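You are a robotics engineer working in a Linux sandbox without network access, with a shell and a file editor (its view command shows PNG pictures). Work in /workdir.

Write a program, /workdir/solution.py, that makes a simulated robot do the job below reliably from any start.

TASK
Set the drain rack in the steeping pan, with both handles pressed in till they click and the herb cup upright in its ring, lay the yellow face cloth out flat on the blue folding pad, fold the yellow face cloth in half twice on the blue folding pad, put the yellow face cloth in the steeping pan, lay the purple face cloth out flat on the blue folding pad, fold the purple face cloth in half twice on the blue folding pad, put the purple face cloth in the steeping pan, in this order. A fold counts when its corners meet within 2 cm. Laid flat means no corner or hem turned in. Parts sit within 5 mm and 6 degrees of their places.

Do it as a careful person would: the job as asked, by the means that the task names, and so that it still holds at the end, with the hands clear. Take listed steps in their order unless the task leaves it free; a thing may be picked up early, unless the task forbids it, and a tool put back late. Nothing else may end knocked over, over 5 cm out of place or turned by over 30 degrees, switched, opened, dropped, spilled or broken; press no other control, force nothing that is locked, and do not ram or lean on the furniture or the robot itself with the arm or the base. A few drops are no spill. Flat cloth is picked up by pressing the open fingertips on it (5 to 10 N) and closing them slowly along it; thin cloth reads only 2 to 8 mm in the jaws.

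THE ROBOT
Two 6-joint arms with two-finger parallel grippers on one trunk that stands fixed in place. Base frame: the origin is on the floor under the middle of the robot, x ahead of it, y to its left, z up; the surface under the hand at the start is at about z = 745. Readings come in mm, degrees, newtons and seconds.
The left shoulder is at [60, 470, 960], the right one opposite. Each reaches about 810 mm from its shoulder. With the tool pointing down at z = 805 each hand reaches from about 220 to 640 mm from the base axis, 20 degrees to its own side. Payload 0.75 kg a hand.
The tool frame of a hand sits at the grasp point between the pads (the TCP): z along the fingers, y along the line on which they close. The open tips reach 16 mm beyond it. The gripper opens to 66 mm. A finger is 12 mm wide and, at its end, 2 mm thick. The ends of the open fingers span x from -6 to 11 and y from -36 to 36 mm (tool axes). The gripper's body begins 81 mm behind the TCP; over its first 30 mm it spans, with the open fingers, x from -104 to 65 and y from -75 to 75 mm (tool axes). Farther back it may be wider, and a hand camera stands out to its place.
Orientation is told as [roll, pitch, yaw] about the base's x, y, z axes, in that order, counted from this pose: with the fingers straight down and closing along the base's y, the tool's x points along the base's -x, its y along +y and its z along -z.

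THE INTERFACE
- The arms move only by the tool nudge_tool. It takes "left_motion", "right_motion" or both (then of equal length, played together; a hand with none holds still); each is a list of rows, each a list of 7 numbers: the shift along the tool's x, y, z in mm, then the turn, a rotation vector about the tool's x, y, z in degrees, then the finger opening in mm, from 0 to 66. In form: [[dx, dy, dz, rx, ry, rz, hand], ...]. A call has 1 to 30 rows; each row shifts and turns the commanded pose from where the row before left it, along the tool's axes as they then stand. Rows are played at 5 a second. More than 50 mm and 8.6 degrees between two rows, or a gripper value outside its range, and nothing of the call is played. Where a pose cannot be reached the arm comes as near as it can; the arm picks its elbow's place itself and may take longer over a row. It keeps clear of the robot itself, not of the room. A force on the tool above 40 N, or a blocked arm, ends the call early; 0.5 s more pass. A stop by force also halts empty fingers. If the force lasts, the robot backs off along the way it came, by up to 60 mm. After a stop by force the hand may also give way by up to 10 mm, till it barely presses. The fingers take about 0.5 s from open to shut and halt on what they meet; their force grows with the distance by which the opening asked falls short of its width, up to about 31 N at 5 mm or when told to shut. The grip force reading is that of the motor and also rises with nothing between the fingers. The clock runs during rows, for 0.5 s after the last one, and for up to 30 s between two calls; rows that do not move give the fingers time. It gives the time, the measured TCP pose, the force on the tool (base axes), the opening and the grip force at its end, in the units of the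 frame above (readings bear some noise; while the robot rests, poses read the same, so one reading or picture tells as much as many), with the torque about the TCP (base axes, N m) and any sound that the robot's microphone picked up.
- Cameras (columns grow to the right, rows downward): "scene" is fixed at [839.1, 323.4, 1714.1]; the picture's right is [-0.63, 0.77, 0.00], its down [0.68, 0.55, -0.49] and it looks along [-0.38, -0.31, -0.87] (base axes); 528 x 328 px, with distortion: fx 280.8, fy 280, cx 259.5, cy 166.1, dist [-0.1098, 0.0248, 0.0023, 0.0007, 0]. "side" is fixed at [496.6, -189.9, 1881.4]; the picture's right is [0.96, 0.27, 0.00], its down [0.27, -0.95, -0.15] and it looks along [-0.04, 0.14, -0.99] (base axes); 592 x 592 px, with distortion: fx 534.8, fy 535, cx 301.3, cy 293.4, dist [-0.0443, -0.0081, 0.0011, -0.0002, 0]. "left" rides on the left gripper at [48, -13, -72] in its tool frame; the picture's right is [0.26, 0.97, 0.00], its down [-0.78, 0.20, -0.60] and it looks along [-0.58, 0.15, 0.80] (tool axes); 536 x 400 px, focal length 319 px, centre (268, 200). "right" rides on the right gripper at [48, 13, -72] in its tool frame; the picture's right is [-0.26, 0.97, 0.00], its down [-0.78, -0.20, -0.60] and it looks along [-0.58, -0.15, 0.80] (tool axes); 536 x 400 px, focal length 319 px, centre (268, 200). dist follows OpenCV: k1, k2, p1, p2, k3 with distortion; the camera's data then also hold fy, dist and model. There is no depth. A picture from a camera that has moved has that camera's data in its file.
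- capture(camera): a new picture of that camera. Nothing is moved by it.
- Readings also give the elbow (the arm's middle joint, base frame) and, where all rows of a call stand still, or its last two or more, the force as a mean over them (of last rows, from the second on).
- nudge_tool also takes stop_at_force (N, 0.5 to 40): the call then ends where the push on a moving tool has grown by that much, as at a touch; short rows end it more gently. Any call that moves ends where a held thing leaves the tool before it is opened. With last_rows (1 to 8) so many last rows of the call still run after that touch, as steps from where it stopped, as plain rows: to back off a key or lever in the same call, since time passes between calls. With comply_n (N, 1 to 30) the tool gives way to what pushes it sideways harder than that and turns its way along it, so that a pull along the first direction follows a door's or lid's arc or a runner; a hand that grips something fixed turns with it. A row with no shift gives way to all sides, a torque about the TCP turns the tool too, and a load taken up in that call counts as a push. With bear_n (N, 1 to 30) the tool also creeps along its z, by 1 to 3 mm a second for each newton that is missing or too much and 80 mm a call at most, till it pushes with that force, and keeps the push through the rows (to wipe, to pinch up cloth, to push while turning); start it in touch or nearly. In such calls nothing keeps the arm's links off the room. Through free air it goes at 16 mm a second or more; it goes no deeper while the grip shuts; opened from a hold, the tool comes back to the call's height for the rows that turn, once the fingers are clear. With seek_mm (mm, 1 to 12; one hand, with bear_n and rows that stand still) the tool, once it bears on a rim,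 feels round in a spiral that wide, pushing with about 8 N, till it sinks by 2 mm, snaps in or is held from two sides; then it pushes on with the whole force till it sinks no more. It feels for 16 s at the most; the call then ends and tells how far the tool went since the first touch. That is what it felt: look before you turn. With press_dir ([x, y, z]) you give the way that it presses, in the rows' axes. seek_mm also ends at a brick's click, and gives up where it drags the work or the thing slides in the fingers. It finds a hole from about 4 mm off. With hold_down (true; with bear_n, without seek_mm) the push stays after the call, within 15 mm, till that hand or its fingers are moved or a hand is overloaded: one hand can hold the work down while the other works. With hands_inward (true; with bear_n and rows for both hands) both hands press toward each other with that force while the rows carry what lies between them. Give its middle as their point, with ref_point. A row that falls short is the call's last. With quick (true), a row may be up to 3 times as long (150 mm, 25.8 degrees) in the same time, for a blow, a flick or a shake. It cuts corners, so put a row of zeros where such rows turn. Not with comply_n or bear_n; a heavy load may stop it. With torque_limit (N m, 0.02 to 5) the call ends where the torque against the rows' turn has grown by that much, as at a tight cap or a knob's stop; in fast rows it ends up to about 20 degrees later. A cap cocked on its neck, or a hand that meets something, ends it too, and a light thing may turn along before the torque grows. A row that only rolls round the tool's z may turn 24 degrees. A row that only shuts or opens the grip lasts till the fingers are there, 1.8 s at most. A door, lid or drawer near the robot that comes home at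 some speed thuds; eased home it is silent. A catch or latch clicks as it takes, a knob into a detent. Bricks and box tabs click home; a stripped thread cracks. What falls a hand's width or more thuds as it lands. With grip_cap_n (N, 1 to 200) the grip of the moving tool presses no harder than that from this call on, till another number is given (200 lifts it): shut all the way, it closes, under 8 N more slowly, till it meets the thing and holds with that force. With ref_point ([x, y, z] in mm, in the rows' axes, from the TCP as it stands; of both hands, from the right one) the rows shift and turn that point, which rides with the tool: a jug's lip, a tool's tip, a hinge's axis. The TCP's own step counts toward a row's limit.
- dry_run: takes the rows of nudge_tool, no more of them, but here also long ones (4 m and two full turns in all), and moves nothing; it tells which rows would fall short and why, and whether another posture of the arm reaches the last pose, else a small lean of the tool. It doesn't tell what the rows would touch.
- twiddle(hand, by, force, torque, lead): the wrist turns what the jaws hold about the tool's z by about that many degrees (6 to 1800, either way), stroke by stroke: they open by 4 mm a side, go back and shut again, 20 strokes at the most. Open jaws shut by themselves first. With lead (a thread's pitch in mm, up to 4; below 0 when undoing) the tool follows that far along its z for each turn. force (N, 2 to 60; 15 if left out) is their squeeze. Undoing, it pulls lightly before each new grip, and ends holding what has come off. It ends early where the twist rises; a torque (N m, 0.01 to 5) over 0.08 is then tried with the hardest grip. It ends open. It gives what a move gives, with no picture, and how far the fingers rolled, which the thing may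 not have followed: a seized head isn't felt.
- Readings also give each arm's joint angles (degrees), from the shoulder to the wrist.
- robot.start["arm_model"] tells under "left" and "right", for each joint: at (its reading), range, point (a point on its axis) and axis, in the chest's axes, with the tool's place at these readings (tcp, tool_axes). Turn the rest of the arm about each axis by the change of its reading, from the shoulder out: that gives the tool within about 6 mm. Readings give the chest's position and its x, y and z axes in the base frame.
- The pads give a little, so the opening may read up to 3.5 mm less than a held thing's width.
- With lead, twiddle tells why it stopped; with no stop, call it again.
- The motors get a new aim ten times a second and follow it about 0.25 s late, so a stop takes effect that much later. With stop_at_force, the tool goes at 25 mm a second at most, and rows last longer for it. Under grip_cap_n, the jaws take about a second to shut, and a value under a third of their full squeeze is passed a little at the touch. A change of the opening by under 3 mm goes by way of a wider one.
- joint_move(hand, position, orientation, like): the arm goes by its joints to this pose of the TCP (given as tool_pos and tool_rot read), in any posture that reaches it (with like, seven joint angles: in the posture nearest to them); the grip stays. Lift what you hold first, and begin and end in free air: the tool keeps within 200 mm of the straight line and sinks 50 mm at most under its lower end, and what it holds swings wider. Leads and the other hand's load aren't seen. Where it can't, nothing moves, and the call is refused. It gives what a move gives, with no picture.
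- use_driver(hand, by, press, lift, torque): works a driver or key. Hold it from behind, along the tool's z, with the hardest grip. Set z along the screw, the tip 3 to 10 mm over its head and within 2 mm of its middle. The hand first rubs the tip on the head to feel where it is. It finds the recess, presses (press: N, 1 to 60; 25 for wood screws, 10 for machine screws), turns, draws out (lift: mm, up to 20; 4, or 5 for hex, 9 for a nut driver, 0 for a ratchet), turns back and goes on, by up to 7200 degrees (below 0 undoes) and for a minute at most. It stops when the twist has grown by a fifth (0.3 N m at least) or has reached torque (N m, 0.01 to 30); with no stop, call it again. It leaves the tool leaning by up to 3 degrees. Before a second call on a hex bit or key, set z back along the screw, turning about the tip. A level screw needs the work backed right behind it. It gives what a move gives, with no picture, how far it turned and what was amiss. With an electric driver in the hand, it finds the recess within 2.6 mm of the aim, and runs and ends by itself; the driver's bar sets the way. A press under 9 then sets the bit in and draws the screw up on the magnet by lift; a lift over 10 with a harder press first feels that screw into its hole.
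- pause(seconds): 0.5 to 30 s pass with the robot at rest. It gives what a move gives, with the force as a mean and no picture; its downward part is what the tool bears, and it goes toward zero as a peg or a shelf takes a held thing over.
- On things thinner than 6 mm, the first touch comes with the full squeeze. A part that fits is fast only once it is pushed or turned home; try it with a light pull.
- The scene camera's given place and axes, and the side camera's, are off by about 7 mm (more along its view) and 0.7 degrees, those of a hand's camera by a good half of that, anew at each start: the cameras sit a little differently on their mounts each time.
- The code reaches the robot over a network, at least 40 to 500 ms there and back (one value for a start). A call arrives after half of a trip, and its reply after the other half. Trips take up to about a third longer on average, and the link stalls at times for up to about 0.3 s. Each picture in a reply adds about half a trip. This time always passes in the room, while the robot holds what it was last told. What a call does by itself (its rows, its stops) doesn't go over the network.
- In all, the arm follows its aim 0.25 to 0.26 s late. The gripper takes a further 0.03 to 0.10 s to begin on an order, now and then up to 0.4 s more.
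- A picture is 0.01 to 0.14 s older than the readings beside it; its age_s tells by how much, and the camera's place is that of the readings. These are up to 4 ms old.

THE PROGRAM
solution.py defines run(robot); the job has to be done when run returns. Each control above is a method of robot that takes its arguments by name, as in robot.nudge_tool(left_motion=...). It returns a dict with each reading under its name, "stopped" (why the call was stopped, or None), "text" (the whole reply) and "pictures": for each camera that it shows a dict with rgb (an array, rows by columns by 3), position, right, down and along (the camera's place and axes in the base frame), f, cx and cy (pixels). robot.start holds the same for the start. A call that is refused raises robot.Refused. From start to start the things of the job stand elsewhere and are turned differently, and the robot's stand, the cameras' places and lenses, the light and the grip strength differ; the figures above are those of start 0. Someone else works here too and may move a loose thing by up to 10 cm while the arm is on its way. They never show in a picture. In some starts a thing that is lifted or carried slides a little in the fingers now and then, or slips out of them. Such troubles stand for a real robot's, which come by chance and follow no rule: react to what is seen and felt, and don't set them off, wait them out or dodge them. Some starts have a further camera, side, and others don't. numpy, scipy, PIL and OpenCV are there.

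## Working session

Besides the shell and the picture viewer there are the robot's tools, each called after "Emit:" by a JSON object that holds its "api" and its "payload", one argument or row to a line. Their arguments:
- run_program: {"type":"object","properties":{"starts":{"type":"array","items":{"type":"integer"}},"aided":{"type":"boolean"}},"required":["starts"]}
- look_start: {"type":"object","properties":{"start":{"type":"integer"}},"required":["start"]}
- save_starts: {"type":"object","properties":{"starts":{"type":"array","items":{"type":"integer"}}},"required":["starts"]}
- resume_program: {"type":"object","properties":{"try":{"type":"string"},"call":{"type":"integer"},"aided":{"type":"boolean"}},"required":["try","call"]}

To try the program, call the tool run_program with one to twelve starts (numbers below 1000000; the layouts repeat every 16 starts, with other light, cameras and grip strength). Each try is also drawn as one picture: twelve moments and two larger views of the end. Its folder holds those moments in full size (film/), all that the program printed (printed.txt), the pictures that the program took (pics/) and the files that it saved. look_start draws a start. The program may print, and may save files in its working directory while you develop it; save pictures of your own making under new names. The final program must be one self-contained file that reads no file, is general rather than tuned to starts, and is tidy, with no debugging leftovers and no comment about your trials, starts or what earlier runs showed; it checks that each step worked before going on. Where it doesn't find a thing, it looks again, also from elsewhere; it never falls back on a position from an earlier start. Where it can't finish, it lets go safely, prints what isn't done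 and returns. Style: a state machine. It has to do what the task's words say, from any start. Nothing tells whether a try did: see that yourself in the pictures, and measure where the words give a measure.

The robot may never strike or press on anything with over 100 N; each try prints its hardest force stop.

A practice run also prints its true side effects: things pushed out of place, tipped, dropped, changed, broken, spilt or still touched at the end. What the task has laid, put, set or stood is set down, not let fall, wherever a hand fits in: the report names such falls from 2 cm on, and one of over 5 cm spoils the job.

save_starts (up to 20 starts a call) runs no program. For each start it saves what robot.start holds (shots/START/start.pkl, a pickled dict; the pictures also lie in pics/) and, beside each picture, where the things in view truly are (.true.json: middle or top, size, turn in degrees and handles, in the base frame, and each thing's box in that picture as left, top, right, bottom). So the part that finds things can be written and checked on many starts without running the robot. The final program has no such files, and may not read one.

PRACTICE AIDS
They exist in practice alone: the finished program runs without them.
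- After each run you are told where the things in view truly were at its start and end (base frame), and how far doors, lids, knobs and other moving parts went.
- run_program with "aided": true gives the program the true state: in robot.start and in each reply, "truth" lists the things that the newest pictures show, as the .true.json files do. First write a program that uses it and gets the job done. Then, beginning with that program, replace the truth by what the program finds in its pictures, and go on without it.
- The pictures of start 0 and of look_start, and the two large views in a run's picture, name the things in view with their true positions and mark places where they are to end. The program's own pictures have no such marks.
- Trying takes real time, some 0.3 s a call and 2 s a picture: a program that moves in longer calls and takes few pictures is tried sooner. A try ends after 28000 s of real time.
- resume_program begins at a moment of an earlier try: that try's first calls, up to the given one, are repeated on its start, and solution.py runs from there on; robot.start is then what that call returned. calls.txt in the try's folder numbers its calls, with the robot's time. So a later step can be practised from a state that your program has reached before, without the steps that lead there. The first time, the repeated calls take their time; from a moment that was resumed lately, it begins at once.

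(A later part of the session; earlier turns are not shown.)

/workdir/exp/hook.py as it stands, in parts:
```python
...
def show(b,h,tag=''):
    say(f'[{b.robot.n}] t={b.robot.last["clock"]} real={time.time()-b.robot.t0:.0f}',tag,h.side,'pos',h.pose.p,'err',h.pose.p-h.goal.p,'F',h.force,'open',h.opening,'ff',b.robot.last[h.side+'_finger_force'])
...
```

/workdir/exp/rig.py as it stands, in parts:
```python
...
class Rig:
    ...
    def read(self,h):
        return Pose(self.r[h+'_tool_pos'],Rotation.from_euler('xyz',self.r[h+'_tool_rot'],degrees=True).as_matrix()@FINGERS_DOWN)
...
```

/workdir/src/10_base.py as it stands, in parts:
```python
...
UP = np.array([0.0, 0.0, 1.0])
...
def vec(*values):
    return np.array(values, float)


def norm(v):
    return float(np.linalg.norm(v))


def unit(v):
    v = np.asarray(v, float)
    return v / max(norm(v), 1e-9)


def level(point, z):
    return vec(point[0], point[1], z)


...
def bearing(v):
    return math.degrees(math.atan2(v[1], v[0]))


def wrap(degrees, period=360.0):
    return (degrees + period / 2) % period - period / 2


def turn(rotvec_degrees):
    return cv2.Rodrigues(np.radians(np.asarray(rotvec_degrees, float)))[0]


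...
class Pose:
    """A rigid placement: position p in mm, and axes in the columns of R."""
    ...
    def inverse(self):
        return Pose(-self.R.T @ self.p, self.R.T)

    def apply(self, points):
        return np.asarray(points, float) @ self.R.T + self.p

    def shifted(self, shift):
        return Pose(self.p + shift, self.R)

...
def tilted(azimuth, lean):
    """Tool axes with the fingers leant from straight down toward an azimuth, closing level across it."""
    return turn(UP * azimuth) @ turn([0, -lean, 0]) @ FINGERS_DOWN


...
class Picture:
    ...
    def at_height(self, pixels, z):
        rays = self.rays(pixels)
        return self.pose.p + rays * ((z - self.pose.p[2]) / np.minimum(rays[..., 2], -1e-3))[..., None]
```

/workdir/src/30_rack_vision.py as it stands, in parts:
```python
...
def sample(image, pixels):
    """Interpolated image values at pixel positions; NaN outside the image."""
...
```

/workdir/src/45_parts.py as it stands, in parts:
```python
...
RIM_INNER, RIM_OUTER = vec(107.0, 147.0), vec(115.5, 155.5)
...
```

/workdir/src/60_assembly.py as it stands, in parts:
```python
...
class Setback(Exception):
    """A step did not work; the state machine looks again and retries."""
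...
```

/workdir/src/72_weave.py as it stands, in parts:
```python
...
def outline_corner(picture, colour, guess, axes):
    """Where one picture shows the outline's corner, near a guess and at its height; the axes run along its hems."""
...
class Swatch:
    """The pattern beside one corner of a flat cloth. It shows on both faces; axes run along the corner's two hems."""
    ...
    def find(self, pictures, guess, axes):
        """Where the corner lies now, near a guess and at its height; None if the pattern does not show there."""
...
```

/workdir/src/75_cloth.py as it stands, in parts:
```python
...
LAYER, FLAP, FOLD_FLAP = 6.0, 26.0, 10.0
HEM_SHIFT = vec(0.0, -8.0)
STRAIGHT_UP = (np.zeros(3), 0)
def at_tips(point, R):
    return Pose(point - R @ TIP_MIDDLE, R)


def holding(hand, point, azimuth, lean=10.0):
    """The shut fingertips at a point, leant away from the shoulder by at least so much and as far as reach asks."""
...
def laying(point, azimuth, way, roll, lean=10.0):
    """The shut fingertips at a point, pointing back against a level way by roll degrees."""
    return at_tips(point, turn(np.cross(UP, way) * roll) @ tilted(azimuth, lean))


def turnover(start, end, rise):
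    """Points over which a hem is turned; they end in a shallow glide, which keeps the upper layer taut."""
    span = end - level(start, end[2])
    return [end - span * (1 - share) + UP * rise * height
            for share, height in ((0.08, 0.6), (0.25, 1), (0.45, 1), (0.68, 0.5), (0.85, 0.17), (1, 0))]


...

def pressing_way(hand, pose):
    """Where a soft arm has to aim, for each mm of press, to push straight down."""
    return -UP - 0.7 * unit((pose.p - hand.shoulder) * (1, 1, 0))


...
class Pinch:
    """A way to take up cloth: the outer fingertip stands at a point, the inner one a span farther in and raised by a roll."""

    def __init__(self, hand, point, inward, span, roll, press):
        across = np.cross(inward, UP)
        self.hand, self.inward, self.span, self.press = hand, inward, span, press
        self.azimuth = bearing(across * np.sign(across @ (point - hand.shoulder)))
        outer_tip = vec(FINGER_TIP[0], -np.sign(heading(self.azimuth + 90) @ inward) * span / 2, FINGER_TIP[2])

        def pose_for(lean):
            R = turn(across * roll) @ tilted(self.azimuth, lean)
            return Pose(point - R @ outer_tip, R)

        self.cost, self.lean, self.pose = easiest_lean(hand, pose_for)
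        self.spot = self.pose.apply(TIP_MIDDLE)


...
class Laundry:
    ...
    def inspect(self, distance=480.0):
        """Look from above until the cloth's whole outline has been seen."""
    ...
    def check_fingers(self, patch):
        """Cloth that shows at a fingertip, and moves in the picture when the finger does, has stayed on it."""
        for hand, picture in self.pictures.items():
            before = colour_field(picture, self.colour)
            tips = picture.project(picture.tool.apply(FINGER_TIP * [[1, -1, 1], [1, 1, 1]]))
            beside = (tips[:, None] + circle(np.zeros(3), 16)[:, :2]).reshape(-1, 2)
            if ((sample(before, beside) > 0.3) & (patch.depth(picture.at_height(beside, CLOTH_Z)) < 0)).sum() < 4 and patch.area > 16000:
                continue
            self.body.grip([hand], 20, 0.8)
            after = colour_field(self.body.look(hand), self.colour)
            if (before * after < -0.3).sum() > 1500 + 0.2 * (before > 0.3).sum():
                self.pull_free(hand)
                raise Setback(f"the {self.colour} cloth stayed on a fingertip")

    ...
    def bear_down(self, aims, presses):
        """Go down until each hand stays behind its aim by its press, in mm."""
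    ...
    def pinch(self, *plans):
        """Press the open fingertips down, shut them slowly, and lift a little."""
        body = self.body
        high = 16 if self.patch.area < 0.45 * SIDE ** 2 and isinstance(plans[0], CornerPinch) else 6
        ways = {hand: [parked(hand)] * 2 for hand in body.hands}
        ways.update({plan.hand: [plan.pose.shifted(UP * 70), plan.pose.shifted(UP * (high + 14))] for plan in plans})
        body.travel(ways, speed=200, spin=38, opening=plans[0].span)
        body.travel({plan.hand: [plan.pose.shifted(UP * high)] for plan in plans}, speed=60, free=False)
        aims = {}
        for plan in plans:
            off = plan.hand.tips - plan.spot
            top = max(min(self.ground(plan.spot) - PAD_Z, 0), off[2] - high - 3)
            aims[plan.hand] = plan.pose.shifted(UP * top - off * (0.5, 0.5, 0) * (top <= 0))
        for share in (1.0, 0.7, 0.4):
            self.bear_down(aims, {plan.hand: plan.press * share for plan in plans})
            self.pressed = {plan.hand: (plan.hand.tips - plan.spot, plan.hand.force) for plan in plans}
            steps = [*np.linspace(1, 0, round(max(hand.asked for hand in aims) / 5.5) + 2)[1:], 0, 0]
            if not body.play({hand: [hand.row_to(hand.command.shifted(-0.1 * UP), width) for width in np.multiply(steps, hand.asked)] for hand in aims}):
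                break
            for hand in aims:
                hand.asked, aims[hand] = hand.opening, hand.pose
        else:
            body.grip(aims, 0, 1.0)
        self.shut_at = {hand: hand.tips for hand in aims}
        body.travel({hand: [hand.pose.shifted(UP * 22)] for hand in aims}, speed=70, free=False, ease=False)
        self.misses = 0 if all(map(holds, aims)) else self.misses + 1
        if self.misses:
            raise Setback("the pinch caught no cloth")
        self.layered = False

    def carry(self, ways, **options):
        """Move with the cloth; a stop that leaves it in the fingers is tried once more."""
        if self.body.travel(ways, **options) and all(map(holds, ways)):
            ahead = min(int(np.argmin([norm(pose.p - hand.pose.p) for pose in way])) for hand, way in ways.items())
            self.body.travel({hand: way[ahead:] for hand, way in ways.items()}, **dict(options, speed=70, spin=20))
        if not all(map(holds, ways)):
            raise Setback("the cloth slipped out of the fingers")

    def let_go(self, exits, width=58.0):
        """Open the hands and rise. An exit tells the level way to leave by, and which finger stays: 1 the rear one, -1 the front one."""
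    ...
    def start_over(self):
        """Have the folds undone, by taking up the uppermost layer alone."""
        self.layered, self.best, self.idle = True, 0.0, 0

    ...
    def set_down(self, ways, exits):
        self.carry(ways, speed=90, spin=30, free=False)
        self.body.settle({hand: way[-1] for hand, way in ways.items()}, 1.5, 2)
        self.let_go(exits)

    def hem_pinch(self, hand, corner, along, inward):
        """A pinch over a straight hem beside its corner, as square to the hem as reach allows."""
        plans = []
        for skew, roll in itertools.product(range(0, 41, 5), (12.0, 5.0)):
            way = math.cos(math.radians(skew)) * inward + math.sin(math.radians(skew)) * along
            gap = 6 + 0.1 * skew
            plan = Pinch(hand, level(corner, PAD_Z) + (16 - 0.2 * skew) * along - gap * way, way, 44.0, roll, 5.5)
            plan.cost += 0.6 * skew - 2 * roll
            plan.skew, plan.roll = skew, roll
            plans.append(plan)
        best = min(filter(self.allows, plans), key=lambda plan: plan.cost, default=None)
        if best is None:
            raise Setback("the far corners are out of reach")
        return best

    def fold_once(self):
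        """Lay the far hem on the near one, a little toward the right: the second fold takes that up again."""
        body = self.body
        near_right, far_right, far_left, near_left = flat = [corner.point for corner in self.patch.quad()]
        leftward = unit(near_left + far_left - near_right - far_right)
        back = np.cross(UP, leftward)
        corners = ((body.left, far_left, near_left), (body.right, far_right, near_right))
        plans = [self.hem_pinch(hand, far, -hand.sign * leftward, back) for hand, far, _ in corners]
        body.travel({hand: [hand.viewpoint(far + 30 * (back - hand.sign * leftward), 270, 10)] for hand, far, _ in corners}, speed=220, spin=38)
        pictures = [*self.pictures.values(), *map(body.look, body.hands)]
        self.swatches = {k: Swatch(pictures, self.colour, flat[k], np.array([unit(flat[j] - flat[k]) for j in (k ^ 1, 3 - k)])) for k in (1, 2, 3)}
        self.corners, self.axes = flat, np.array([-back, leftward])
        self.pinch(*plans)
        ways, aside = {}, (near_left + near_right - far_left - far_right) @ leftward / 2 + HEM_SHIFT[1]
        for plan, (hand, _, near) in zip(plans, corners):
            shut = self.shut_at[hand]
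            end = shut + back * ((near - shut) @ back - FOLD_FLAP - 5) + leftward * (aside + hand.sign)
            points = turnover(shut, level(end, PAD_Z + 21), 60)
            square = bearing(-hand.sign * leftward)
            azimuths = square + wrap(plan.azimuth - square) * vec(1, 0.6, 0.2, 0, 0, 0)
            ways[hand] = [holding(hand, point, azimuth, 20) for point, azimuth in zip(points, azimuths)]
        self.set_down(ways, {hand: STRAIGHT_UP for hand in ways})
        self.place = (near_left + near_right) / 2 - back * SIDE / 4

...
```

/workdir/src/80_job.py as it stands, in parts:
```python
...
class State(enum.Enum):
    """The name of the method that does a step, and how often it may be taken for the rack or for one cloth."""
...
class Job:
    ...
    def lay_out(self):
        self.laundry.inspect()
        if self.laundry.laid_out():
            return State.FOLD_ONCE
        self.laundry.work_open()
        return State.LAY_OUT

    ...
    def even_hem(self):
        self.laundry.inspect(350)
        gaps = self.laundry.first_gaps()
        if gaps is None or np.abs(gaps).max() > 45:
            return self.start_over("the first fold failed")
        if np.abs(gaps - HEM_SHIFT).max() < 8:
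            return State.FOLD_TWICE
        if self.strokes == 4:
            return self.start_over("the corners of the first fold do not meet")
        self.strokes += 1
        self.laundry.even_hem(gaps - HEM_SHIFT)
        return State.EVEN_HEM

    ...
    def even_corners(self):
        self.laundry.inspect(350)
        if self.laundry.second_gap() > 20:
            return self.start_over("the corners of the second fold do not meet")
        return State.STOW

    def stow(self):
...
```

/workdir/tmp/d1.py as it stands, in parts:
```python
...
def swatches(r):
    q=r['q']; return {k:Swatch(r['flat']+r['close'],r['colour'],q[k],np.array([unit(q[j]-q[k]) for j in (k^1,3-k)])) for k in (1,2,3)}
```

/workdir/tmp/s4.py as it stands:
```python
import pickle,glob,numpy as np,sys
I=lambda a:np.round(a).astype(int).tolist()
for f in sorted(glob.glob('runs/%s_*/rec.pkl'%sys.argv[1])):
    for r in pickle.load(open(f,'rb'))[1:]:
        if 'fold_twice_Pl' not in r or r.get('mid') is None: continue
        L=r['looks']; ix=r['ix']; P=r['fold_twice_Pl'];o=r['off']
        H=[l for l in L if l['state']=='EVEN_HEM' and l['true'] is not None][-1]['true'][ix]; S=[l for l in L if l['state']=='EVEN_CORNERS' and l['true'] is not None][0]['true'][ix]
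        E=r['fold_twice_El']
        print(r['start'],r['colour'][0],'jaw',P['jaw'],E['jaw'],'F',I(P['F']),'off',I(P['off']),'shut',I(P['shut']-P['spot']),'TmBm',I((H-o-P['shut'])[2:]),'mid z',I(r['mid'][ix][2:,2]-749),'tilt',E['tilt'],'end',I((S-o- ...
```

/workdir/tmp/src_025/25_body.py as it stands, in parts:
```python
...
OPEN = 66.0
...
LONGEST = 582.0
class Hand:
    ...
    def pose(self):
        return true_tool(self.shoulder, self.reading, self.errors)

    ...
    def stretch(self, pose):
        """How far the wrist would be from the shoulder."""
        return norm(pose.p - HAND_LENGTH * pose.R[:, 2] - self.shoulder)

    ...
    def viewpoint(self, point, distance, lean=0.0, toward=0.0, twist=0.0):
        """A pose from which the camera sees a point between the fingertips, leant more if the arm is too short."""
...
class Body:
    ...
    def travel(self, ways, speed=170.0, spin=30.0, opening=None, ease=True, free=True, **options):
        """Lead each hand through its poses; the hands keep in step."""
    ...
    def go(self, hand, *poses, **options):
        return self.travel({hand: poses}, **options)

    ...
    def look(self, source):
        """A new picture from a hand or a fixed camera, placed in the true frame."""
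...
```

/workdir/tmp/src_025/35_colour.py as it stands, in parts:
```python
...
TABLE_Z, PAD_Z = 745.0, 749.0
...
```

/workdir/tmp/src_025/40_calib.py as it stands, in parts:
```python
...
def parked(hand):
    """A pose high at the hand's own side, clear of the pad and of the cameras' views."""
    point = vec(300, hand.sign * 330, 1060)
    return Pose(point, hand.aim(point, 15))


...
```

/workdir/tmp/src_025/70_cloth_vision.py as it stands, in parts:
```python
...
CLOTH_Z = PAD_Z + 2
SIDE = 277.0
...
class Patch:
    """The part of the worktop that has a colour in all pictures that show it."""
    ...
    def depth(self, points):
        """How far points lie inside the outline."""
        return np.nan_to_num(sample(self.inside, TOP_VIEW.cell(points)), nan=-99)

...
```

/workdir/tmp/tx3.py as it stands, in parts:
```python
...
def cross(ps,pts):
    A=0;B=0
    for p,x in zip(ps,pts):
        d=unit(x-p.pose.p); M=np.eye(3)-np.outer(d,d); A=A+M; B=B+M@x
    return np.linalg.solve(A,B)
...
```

```bash
cd /workdir && cp -r src src_027 && python3 - <<'E'
import re
p='src/75_cloth.py'; s=open(p).read()
def rep(a,b,cnt=1):
    global s
    assert s.count(a)>=1,a
    s=s.replace(a,b,cnt)
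rep('HEM_SHIFT = vec(0.0, -8.0)','HEM_SHIFT, SECOND_BEND = vec(0.0, -11.0), 22.5\nAFTER_FOLD, AFTER_STROKE = vec(0, 0, 1, 1), vec(0, 0.65, 0.8, 1)')
rep('''def pressing_way(''','''def widest(points):
    """The greatest level distance between two of the points."""
    return max(norm((a - b)[:2]) for a, b in itertools.combinations(points, 2))


def pressing_way(''')
rep('''raised by a roll."""

    def __init__(self, hand, point, inward, span, roll, press):''','''raised by a roll.

    With an advance, the outer fingertip slides that far in under the hems before the fingers shut."""

    def __init__(self, hand, point, inward, span, roll, press, advance=0.0):''')
rep('self.hand, self.inward, self.span, self.press = hand, inward, span, press','self.hand, self.inward, self.span, self.press, self.advance = hand, inward, span, press, advance')
rep('''            if ((sample(before, beside) > 0.3) & (patch.depth(picture.at_height(beside, CLOTH_Z)) < 0)).sum() < 4 and patch.area > 16000:
                continue
''','''            lying = (patch.depth(picture.at_height(beside, CLOTH_Z)) > 0) & (len(self.pictures) > 1 and patch.area > 16000)
            if ((sample(before, beside) > 0.3) & ~lying).sum() < 4:
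                continue
''')
rep('> 1500 + 0.2 * (before > 0.3).sum():','> 1200:')
rep('''        body.travel(ways, speed=200, spin=38, opening=plans[0].span)
''','''        for plan in plans:
            plan.hand.asked = plan.span
        body.travel(ways, speed=200, spin=38)
''')
rep('''            steps = [*np.linspace''','''            slides = {plan.hand: [plan.hand.goal.shifted(plan.inward * plan.advance)] for plan in plans if plan.advance > 1 and share == 1}
            if slides:
                body.travel(slides, speed=25, free=False, ease=False)
            steps = [*np.linspace''')
rep('''for width in np.multiply(steps, hand.asked)] for hand in aims}):''','''for width in np.multiply(steps, hand.asked)] for hand in aims}, grip_cap_n=self.cap):''')
rep('''            gap = 6 + 0.1 * skew
            plan = Pinch(hand, level(corner, PAD_Z) + (16 - 0.2 * skew) * along - gap * way, way, 44.0, roll, 5.5)''','''            gap, span = 6 + 0.1 * skew, 44 + 0.45 * skew
            plan = Pinch(hand, level(corner, PAD_Z) + (16 - 0.2 * skew) * along - gap * way, way, span, roll * 44 / span, 5.5)''')
i=s.index('    def fold_once(self):')
s=s[:i]+'''    def from_above(self, corners):
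        """Pictures taken straight over corners, each given with the ways inward from it."""
        R = tilted(0, -13)
        self.body.travel({hand: [Pose(corner + 10 * axes.sum(0) + UP * 200 - R @ hand.mount.p, R)]
                          for hand, (corner, axes) in corners.items()}, speed=220, spin=38, opening=OPEN)
        return {hand: self.body.look(hand) for hand in corners}

    def ends(self):
        """For each end of the first fold: the hand there, its upper and its lower corner, and the ways inward."""
        return (self.body.left, 2, 3, self.axes * [[1], [-1]]), (self.body.right, 1, 0, self.axes)

    def learn_corners(self):
        """Note where the corners of the flat cloth lie, and the pattern beside them."""
        body, flat = self.body, np.array([corner.point for corner in self.patch.quad()])
        leftward = unit(flat[3] + flat[2] - flat[0] - flat[1])
        self.corners, self.axes = flat, np.array([np.cross(leftward, UP), leftward])
        pictures = list(self.pictures.values())
        near = self.from_above({hand: (flat[lower], axes) for hand, _, lower, axes in self.ends()})
        body.travel({hand: [hand.viewpoint(flat[upper] + 30 * (axes[1] - axes[0]), 270, 10)]
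                     for hand, upper, _, axes in self.ends()}, speed=220, spin=38)
        pictures += [*near.values(), *map(body.look, body.hands)]
        self.swatches = {k: Swatch(pictures, self.colour, flat[k], np.array([unit(flat[j] - flat[k]) for j in (k ^ 1, 3 - k)]))
                         for k in (1, 2, 3)}
        for hand, _, lower, axes in self.ends():
            seen = outline_corner(near[hand], self.colour, flat[lower], axes)
            if seen is not None and norm(seen - flat[lower]) < 10:
                self.corners[lower] = seen

    def fold_once(self):
        """Lay the far hem on the near one, a little toward the right: the second fold takes that up again."""
        self.learn_corners()
        flat, (away, leftward) = self.corners, self.axes
        plans = [self.hem_pinch(hand, flat[upper], axes[1], -away) for hand, upper, _, axes in self.ends()]
        self.pinch(*plans)
        ways, aside = {}, (flat[0] + flat[3] - flat[1] - flat[2]) @ leftward / 2 + HEM_SHIFT[1]
        for plan, (hand, _, lower, axes) in zip(plans, self.ends()):
            shut = self.shut_at[hand]
            end = shut + away * ((flat[lower] - shut) @ away + FOLD_FLAP + 5) + leftward * (aside + hand.sign)
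            points = turnover(shut, level(end, PAD_Z + 21), 60)
            azimuths = bearing(axes[1]) + wrap(plan.azimuth - bearing(axes[1])) * vec(1, 0.6, 0.2, 0, 0, 0)
            ways[hand] = [holding(hand, point, azimuth, 20) for point, azimuth in zip(points, azimuths)]
        self.set_down(ways, {hand: STRAIGHT_UP for hand in ways})
        self.place = (flat[0] + flat[3]) / 2 + away * SIDE / 4

    k_press, k_inset, k_open, cap = 3.0, vec(32, 32), 18.0, 200

    def stroke(self, strokes, layers):
        """Slide the upper cloth under the lightly pressed fingertips. A stroke is a corner, the ways inward from it, and a shift."""
        body, poses = self.body, {}
        for hand, (corner, axes, _) in strokes.items():
            point = level(corner + self.k_inset @ axes, PAD_Z + layers * LAYER)
            poses[hand] = holding(hand, point, bearing(point - hand.shoulder), 0)
        ways = {hand: [poses[hand].shifted(UP * rise) for rise in (70, 14)] if hand in poses else [parked(hand)] for hand in body.hands}
        body.travel(ways, speed=190, spin=38, opening=self.k_open)
        self.bear_down(poses, dict.fromkeys(poses, self.k_press))
        self.stroked = {hand: [(hand.tips, hand.force)] for hand in poses}
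        ends = {hand: hand.pose.shifted(shift + 2 * unit(shift)) for hand, (*_, shift) in strokes.items()}
        aims = {hand: end.shifted(self.k_press * pressing_way(hand, end)) for hand, end in ends.items()}
        for _ in range(3):
            if not aims or body.travel({hand: [aim] for hand, aim in aims.items()}, speed=30, free=False, ease=False):
                break
            [self.stroked[hand].append((hand.tips, hand.force)) for hand in aims]
            lacks = {hand: level(ends[hand].p - hand.pose.p, 0) for hand in aims}
            aims = {hand: aims[hand].shifted(lack) for hand, lack in lacks.items() if norm(lack) > 2.5}
        body.travel({hand: [hand.pose.shifted(UP * rise) for rise in (12, 60)] for hand in poses}, speed=80, free=False, ease=False)

    def see_pair(self, pictures, upper, lower, axes):
        """Place an upper corner by its pattern, and the one under it by the outline, or where that is hidden, as it lay before."""
        gaps, cost = np.arange(-50.0, 51)[:, None], 0
        for picture in pictures:
            found = self.swatches[upper].find([picture], self.corners[upper], axes)
            if found is None:
                continue
            self.corners[upper], outline = found, outline_corner(picture, self.colour, found, axes)
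            if outline is not None:
                hidden = axes @ (picture.pose.p - found) * (found[2] - CLOTH_Z) / (picture.pose.p[2] - CLOTH_Z)
                cost += np.log1p(((axes @ (found - outline) - np.maximum(gaps - hidden, 0)) / 4) ** 2)
        cost += np.log1p(((axes @ (self.corners[upper] - self.corners[lower]) - gaps) / 4) ** 2)
        self.corners[lower] = level(self.corners[upper] - gaps[cost.argmin(0), 0] @ axes, CLOTH_Z)

    def first_gaps(self):
        """How far the left and the right upper corner lie off the lower ones, away and leftward; None if they do not show."""
        for _, upper, lower, axes in self.ends():
            found = self.swatches[upper].find(self.pictures.values(), level(self.corners[lower], CLOTH_Z + 11), axes)
            if found is None:
                return None
            self.corners[upper] = found
        above = self.from_above({hand: (self.corners[upper], axes) for hand, upper, _, axes in self.ends()})
        for hand, *pair in self.ends():
            self.see_pair([self.pictures.get(hand, above[hand]), above[hand]], *pair)
        return np.array([self.axes @ (self.corners[upper] - self.corners[lower]) for _, upper, lower, _ in self.ends()])

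    def even_hem(self, errors):
        """Stroke the upper corners of the first fold back by their errors."""
        self.stroke({hand: (self.corners[upper], axes, -error @ self.axes)
                     for (hand, upper, _, axes), error in zip(self.ends(), errors)}, 2)

    def edge_point(self, a, b, share):
        """The point of the outline at a share of the way from one corner to the next, and the way inward from there."""
        along = unit(b.point - a.point)
        inward, point = np.cross(UP, along), a.point + share * (b.point - a.point)
        offsets = self.patch.rim - point
        beside = (np.abs(offsets @ along) < 8) & (np.abs(offsets @ inward) < 40)
        return level(point + inward * (offsets[beside] @ inward).min(initial=20), PAD_Z), inward

    f_span, f_roll, f_press, f_advance = 54.0, 32.0, 5.0, 0.0

    def fold_twice(self):
        """Draw the strip to where the left hand reaches all of it, and lay its left end on the right one."""
        body, hand, quad = self.body, self.body.left, self.patch.quad()
        point, inward = self.edge_point(quad[2], quad[3], 0.55)
        plan = Pinch(hand, point - 4 * inward, inward, self.f_span, self.f_roll, self.f_press, self.f_advance)
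        self.pinch(plan)
        if hand.opening < 2.9:
            raise Setback("the pinch caught one layer only")
        corners, shut, (away, leftward) = self.corners, self.shut_at[hand], self.axes
        beside, flap = self.axes @ (shut - corners[3]) * (1, -1)
        inner = self.axes @ (corners[2] - corners[3]) * (1, -1) - (0, SECOND_BEND)
        draw = leftward * np.clip(-85 - corners[1][1], 0, 130)
        self.carry({hand: [at_tips(shut + draw + UP * 24, plan.pose.R)]}, speed=70, free=False)
        corners += draw
        picture = self.from_above({body.right: (corners[1], self.axes)})[body.right]
        found = self.swatches[1].find([picture], corners[1], self.axes)
        if found is not None:
            corners[:2] += found - corners[1]
            self.see_pair([picture], 1, 0, self.axes)
        body.go(body.right, parked(body.right), speed=220, spin=38)
        corners[0] -= leftward * self.f_creep
        corners[3] = level(corners[:2].mean(0) - inner / 2 @ self.axes, CLOTH_Z + 3 * LAYER)
        corners[2] = corners[3] + inner @ self.axes
        end = level(corners[3] + away * (beside - 2) + leftward * (flap + self.f_flap), PAD_Z + 32)
        self.flap = flap
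        poses = []
        for point in turnover(shut + draw, end, 55):
            options = [laying(point, bearing(away), -leftward, -roll, 20) for roll in range(10, 57, 2)]
            poses.append(next((pose for pose in options if hand.stretch(pose) < LONGEST - 12), options[-1]))
        self.set_down({hand: poses}, {hand: (-leftward, 1)})
        self.place, self.shares = corners[1] + (away + leftward) * SIDE / 4, AFTER_FOLD

    f_creep, f_flap = 5.0, -9.0

    def second_gap(self):
        """The greatest distance between the four corners. The hidden ones follow the top one by shares, and fill the outline."""
        hand, corners, axes = self.body.right, self.corners, self.axes
        top = self.swatches[3].find(self.pictures.values(), corners[3], axes)
        if top is None:
            return math.inf
        picture = self.from_above({hand: (top - 6 * axes.sum(0), axes)})[hand]
        found = self.swatches[3].find([picture], top, axes)
        corners += self.shares[:, None] * ((top if found is None else found) - corners[3])
        outline = outline_corner(picture, self.colour, corners[3] - UP * LAYER, axes)
        if outline is not None:
            for axis in axes:
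                inside = (corners - outline) @ axis
                shifts = np.maximum(-inside[:3], 0)
                shifts[inside[:3].argmin()] -= max(inside.min() - 2, 0)
                corners[:3] += shifts[:, None] * axis
        return widest(corners)

    def best_stroke(self):
        """The shift of the top corner that brings all four closest together, and their greatest distance then."""
        shifts = [vec(x, y) @ self.axes for x in range(-16, 17, 2) for y in range(-20, 21, 2)]
        gaps = [widest(self.corners + AFTER_STROKE[:, None] * shift) for shift in shifts]
        best = np.argmin(gaps + 0.1 * np.linalg.norm(shifts, axis=1))
        return shifts[best], gaps[best]

    def even_corners(self, shift):
        self.shares = AFTER_STROKE
        self.stroke({self.body.right: (self.corners[3], self.axes, shift)}, 4)

    # ---- putting it in the pan

    st_roll, st_press, st_short, st_high, st_still, st_lay = 24.0, 3.5, 8.0, 20.0, 0.0, 24.0

    def scoop(self):
        """Slide a finger under all four hems of the open end, and lift that end."""
        hand, quad = self.body.right, self.patch.quad()
        point, inward = self.edge_point(quad[0], quad[1], 0.25)
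        start = point - 5 * inward
        advance = np.clip((self.corners[0] - start) @ inward - self.st_short, 0, 22)
        plan = Pinch(hand, start, inward, OPEN, self.st_roll, self.st_press, advance)
        self.pinch(plan)
        self.carry({hand: [at_tips(self.shut_at[hand] + 12 * inward + UP * 60, plan.pose.R)]}, speed=70)
        return plan

    def stow(self):
        """Take the folded cloth by its open end and lay it on the rack."""
        hand, plan = self.body.right, self.scoop()
        shut, inward, middle = self.shut_at[hand], plan.inward, np.mean([corner.point for corner in self.patch.quad()], 0)
        swing = turn(UP * wrap(bearing(self.shelf.R[:, 0]) - plan.azimuth, 90))
        floor, way = self.shelf.p, swing @ inward
        last = floor + swing @ level(shut - middle, 0) + way * 8 + UP * self.st_high
        drop, high = SIDE / 2 - 15, PAD_Z + SIDE / 2 + 110
        first, R = level(last + way * 105, floor[2]), plan.pose.R
        lying = turn(np.cross(inward, UP) * (self.st_lay - self.st_roll)) @ R
        self.carry({hand: [at_tips(level(shut + inward * 25, PAD_Z + drop), R), at_tips(level(shut + inward * 35, high), R),
                           at_tips(level(first, high), swing @ R), at_tips(first + UP * (drop + 15), swing @ R)]}, speed=110)
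        self.carry({hand: [at_tips(level(last + way * 45, floor[2] + 0.6 * drop), swing @ R), at_tips(last, swing @ lying)]},
                   speed=70, free=False)
        self.let_go({hand: (-20 * self.st_still * way, self.st_still)}, 62)
        self.corners = (self.corners - level(shut, PAD_Z)) @ swing.T + level(last, floor[2])
        self.place, self.axes = floor, self.axes @ swing.T

    def lies_in_pan(self):
        """True if the cloth lies on the rack, and no corner of it stands out."""
        patch = Patch(self.pictures.values(), self.colour, self.shelf.p[2] + 2 * LAYER)
        if not patch.found:
            return False
        rim = self.shelf.inverse().apply(patch.rim)[:, :2]
        return np.all(np.abs(rim) < RIM_INNER + 4) and max(cv2.minAreaRect(rim.astype(np.float32))[1]) < SIDE / 2 + 19
'''
open(p,'w').write(s)
p='src/80_job.py'; s=open(p).read()
rep('''        if np.abs(gaps - HEM_SHIFT).max() < 8:
            return State.FOLD_TWICE
        if self.strokes == 4:''','''        if np.abs(gaps - HEM_SHIFT).max() < 5.5 + self.strokes:
            return State.FOLD_TWICE
        if self.strokes == 5:''')
rep('''        if self.laundry.second_gap() > 20:
            return self.start_over("the corners of the second fold do not meet")
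        return State.STOW
''','''        gap = self.laundry.second_gap()
        shift, hoped = self.laundry.best_stroke()
        if 14 < gap < 45 and hoped < gap - 2 and self.strokes < 3:
            self.strokes += 1
            self.laundry.even_corners(shift)
            return State.EVEN_CORNERS
        if gap > min(16.5 + 0.5 * self.visits[State.FOLD_TWICE], 20):
            return self.start_over("the corners of the second fold do not meet")
        return State.STOW
''')
rep('''        self.laundry.inspect()
        self.colours.pop(0)''','''        self.laundry.inspect(400)
        if not self.laundry.lies_in_pan():
            return self.start_over("it does not lie folded in the pan")
        self.colours.pop(0)''')
open(p,'w').write(s)
E
sed -n 270,300p src/75_cloth.py; cat fake.py | head -80; python3 tmp/s4.py 027 | head -30
```

```text
        ways = {hand: [holding(hand, point, bearing(point - hand.shoulder))] for hand, point in held.items() if hand.tips[2] > point[2] + 15}
        if ways:
            self.body.travel(ways, speed=120, free=False)
        low = {hand: STRAIGHT_UP for hand in self.body.hands if hand.tips[2] < PAD_Z + 120 or hand.asked < 20}
        if low:
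            self.let_go(low)
        self.place = np.mean(list(held.values()), 0) if ways else self.place

    # ---- laying it out

    def hang(self):
        """Let the cloth hang from one corner and trail it out over the pad, away from the pan."""
        body, options = self.body, []
        for corner in self.patch.corners:
            far = norm(corner.point - self.patch.middle)
            for hand in body.hands:
                plans = self.pinches(hand, corner, lambda azimuth: 0.15 * abs(abs(wrap(azimuth + 90 - bearing(corner.outward), 180)) - 45))
                if plans:
                    keen = 60 * corner.neatness + 0.3 * far - 0.2 * corner.angle - 0.3 * plans[0].cost + self.dice.uniform(0, 15 * self.misses)
                    if self.layered:
                        keen -= corner.point[0] + corner.point[1]
                    elif self.hung:
                        keen += 0.2 * norm(corner.point - self.dropped)
                    options.append((keen + 100 * hand.sign, len(options), plans[0]))
        if not options:
            raise Setback(f"the {self.colour} cloth is out of reach")
        plan = max(options)[2]
        hand, other = plan.hand, body.other(plan.hand)
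        self.pinch(plan)
        azimuth = -hand.sign * (15, 85)[self.hangs % 2]
        top = vec(self.pad.p[0] - 40, hand.sign * 20, PAD_Z + 420)
from dv import *
import pickle
class Fake:
    """kinematic stand-in: perfect arms, a scripted flat polygon for the cloth"""
    class Refused(Exception): pass
    def __init__(s,pad,colour='yellow'):
        s.start=pickle.load(open('/workdir/shots/0/start.pkl','rb')); s.pad=vec(*pad,PAD_Z); s.colour=colour; s.poly=None; s.t=0; s.n=0
        s.T={h:tool(s.start,h) for h in('left','right')}; s.o={h:66. for h in s.T}
        s.mount={h:s.T[h].inverse()@Picture(s.start['pictures'][h]).pose for h in s.T}; s.body=None; s.stat={}; s.posts=[]
    def reply(s):
        r={'stopped':None,'text':'','clock':s.t}
        for h,T in s.T.items():
            r[h+'_tool_pos']=T.p.tolist(); r[h+'_tool_rot']=Rotation.from_matrix(T.R@FINGERS_DOWN).as_euler('xyz',degrees=True).tolist(); r[h+'_opening']=max(s.o[h],3); r[h+'_ft_force']=[0,0,0]; r[h+'_finger_force']=0
        return r
    def note(s,k,v): 
        if v<s.stat.get(k,(1e9,))[0]: s.stat[k]=(round(v),s.n)
    def nudge_tool(s,**kw):
        s.n+=1; rows={h:kw[h+'_motion'] for h in s.T if h+'_motion' in kw}; n={len(r) for r in rows.values()}; assert len(n)==1 and max(n)<=30,n
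        for i in range(max(n)):
            for h,r in rows.items():
                assert np.isfinite(r[i]).all() and 0<=r[i][6]<=66
                s.T[h]=s.T[h]@Pose(r[i][:3],turn(r[i][3:6])); s.o[h]=r[i][6]
            H={hand:s.T[hand.side] for hand in s.body.hands}
            for hand in H: hand.opening=s.o[hand.side]
            s.note('gap',s.body.gap(H))
            for hand,T in H.items():
                s.note('margin',hand.margin(T)); s.note('clear',clearance(T.shifted(UP*24),s.o[hand.side],[(x,y,z+24,r) for x,y,z,r in s.posts]))
        s.t+=0.2*max(n)+0.8; return s.reply()
    def joint_move(s,hand,position,orientation,**k):
        s.T[hand]=Pose(position,Rotation.from_euler('xyz',orientation,degrees=True).as_matrix()@FINGERS_DOWN); return s.reply()
    def capture(s,camera):
        d=dict(s.start['pictures'][camera]); s.t+=0.4
        if camera in s.T:
            P=s.T[camera]@s.mount[camera]; d.update(position=P.p,right=P.R[:,0],down=P.R[:,1],along=P.R[:,2])
        p=Picture(d); im=np.full(p.rgb.shape,110,np.uint8)
        def fill(poly,c):
            poly=np.array(poly,float); poly=np.vstack([np.linspace(a,b,12) for a,b in zip(poly,np.roll(poly,-1,0))])
            cv2.fillPoly(im,[(np.clip(p.project(np.column_stack([poly,np.full(len(poly),751)])),-4000,4000)*8).astype(np.int32)],c,shift=3)
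        fill([s.pad[:2]+PAD_HALF*k for k in((1,1),(1,-1),(-1,-1),(-1,1))],(50,90,120))
        if s.poly is not None: fill(s.poly,(170,135,15) if s.colour=='yellow' else (100,55,115))
        d['rgb']=im; return {'pictures':{camera:d},'text':''}
def setup(pad,colour='yellow'):
    f=Fake(pad,colour); b=Body(f); f.body=b
    for h in b.hands: h.friction*=0.01; h.droop*=0; h.learn=lambda:None; b.reset(h,parked(h))
    rack=Pose(f.pad+vec(50,-335,0),turn(UP*90)); 
    posts=[(*rack.apply(s+SEATED_TOP),14) for s in SOCKETS]+[(*rack.apply(RING+UP*46),18)]+[(*p,5) for p in rack.apply(rectangle(RIM_INNER+4,RIM_Z-PAD_Z,8)[0])]
    f.posts=posts
    return f,b,Laundry(b,Pose(f.pad,np.eye(3)),colour,rack,posts)
def rect(x,y,w,h,a=0): return [(vec(x,y,0)+turn(UP*a)@vec(i*w/2,j*h/2,0))[:2] for i,j in((-1,-1),(1,-1),(1,1),(-1,1))]
72 y jaw 4.0 3.9 F [0, -3, 7] off [0, 4, -8] shut [0, 5, -10] TmBm [[-68, 1, 6], [-67, 9, 1]] mid z [31, 23] tilt 22 end [[-75, -23], [-70, -27], [-67, -32], [-62, -18]]
73 y jaw 4.0 4.1 F [-4, 6, 19] off [0, 5, 1] shut [-3, 5, -8] TmBm [[-64, 5, 7], [-64, 13, 1]] mid z [28, 22] tilt 22 end [[-67, -19], [-66, -21], [-64, -29], [-63, -15]]
73 p jaw 3.6 3.5 F [-2, 2, 13] off [4, 2, 2] shut [0, 3, -5] TmBm [[-67, 1, 1], [-69, 7, -6]] mid z [36, 29] tilt 22 end [[-63, -23], [-62, -26], [-64, -38], [-65, -20]]
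74 y jaw 3.9 3.7 F [-2, -1, 13] off [-1, -1, 2] shut [-4, 3, -7] TmBm [[-63, 5, 10], [-63, 15, -4]] mid z [34, 18] tilt 21 end [[-61, -27], [-57, -51], [-65, -21], [-63, -9]]
74 p jaw 2.9 2.6 F [-3, 0, 17] off [-1, 0, 2] shut [-4, 4, -8] TmBm [[-59, -2, 7], [-62, 8, -5]] mid z [15, 3] tilt 23 end [[-63, -23], [-62, -28], [-53, -25], [-117, 135]]
75 y jaw 4.4 4.4 F [2, 0, 11] off [3, 1, 3] shut [-3, 2, -5] TmBm [[-65, 6, 3], [-65, 13, -7]] mid z [39, 15] tilt 22 end [[-65, -22], [-65, -20], [-61, -32], [-64, -13]]
75 p jaw 3.4 3.4 F [1, 2, 13] off [3, 0, 3] shut [-3, 2, -6] TmBm [[-66, 7, 8], [-63, 13, 3]] mid z [34, 25] tilt 22 end [[-63, -21], [-67, -17], [-61, -24], [-65, -6]]
76 y jaw 4.1 4.1 F [0, 2, 15] off [1, 1, 2] shut [-5, 2, -7] TmBm [[-65, 8, 7], [-62, 12, -5]] mid z [33, 15] tilt 22 end [[-64, -25], [-62, -26], [-67, -30], [-64, -16]]
76 p jaw 5.3 5.2 F [2, -4, 8] off [2, 3, 2] shut [-3, 7, -5] TmBm [[-63, -1, 2], [-65, 9, -3]] mid z [35, 17] tilt 22 end [[-66, -15], [-67, -26], [-56, -30], [-61, -14]]
77 y jaw 3.3 2.7 F [1, 3, 17] off [2, 1, 1] shut [-1, 6, -9] TmBm [[-59, 5, 4], [-63, 12, -4]] mid z [41, 8] tilt 21 end [[-65, -28], [-63, -28], [-52, -23], [-59, -8]]
77 p jaw 3.5 3.2 F [2, 2, 8] off [1, 2, 2] shut [-2, 3, -6] TmBm [[-64, 11, 3], [-65, 20, -3]] mid z [32, 27] tilt 22 end [[-74, -18], [-69, -21], [-62, -27], [-63, -14]]
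78 y jaw 3.6 3.6 F [-1, 6, 18] off [3, 2, 2] shut [-3, 4, -8] TmBm [[-64, 6, 7], [-63, 17, 5]] mid z [35, 21] tilt 21 end [[-67, -20], [-67, -19], [-62, -14], [-64, -6]]
78 p jaw 3.9 3.5 F [3, 4, 17] off [4, 2, 2] shut [-2, 3, -7] TmBm [[-71, 11, 11], [-68, 17, -4]] mid z [23, 11] tilt 21 end [[-64, -25], [-70, -27], [-75, -15], [-68, -4]]
79 y jaw 3.8 3.8 F [-3, 3, 16] off [2, 0, 2] shut [-3, 3, -7] TmBm [[-66, -1, 4], [-67, 6, 2]] mid z [27, 19] tilt 22 end [[-65, -24], [-61, -26], [-57, -24], [-60, -9]]
79 p jaw 3.9 2.7 F [-4, 8, 19] off [0, 2, 2] shut [-4, 5, -9] TmBm [[-60, 3, 7], [-63, 8, -4]] mid z [31, 15] tilt 21 end [[-48, -26], [-49, -23], [-56, -13], [-98, 144]]
79 p jaw 3.2 2.6 F [3, 1, 15] off [1, 2, 2] shut [-3, 5, -8] TmBm [[-60, 11, 9], [-61, 19, 6]] mid z [33, 26] tilt 22 end [[-64, -20], [-64, -20], [-57, -13], [-59, 5]]
80 y jaw 3.7 3.5 F [-3, 3, 14] off [1, 0, 3] shut [-4, 1, -6] TmBm [[-60, 9, 6], [-62, 15, -1]] mid z [33, 17] tilt 22 end [[-54, -26], [-52, -25], [-52, -26], [-59, -7]]
80 p jaw 3.3 2.7 F [1, 4, 15] off [2, -1, 2] shut [-2, 2, -8] TmBm [[-65, 18, 4], [-65, 12, -4]] mid z [26, 3] tilt 22 end [[-52, -62], [-65, -24], [-61, -13], [-85, 158]]
81 y jaw 3.4 3.3 F [-4, 5, 14] off [4, 1, 3] shut [-2, 0, -5] TmBm [[-64, 2, 5], [-66, 10, -7]] mid z [31, 18] tilt 22 end [[-60, -25], [-63, -32], [-60, -31], [-63, -16]]
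81 p jaw 2.9 2.3 F [0, 5, 14] off [4, 0, 3] shut [-1, 3, -7] TmBm [[-60, 15, 6], [-63, 11, -2]] mid z [26, 7] tilt 22 end [[-22, -81], [-61, -24], [-54, -15], [-72, 155]]
82 y jaw 3.9 3.8 F [-1, 2, 17] off [0, 1, 2] shut [-3, 4, -7] TmBm [[-59, 6, 5], [-63, 18, 5]] mid z [27, 18] tilt 22 end [[-60, -18], [-58, -23], [-55, -22], [-62, -9]]
82 p jaw 4.2 4.2 F [-2, 1, 16] off [1, 3, 2] shut [-5, 4, -7] TmBm [[-64, 2, 8], [-65, 9, 1]] mid z [35, 27] tilt 22 end [[-68, -20], [-64, -24], [-60, -26], [-60, -12]]
```

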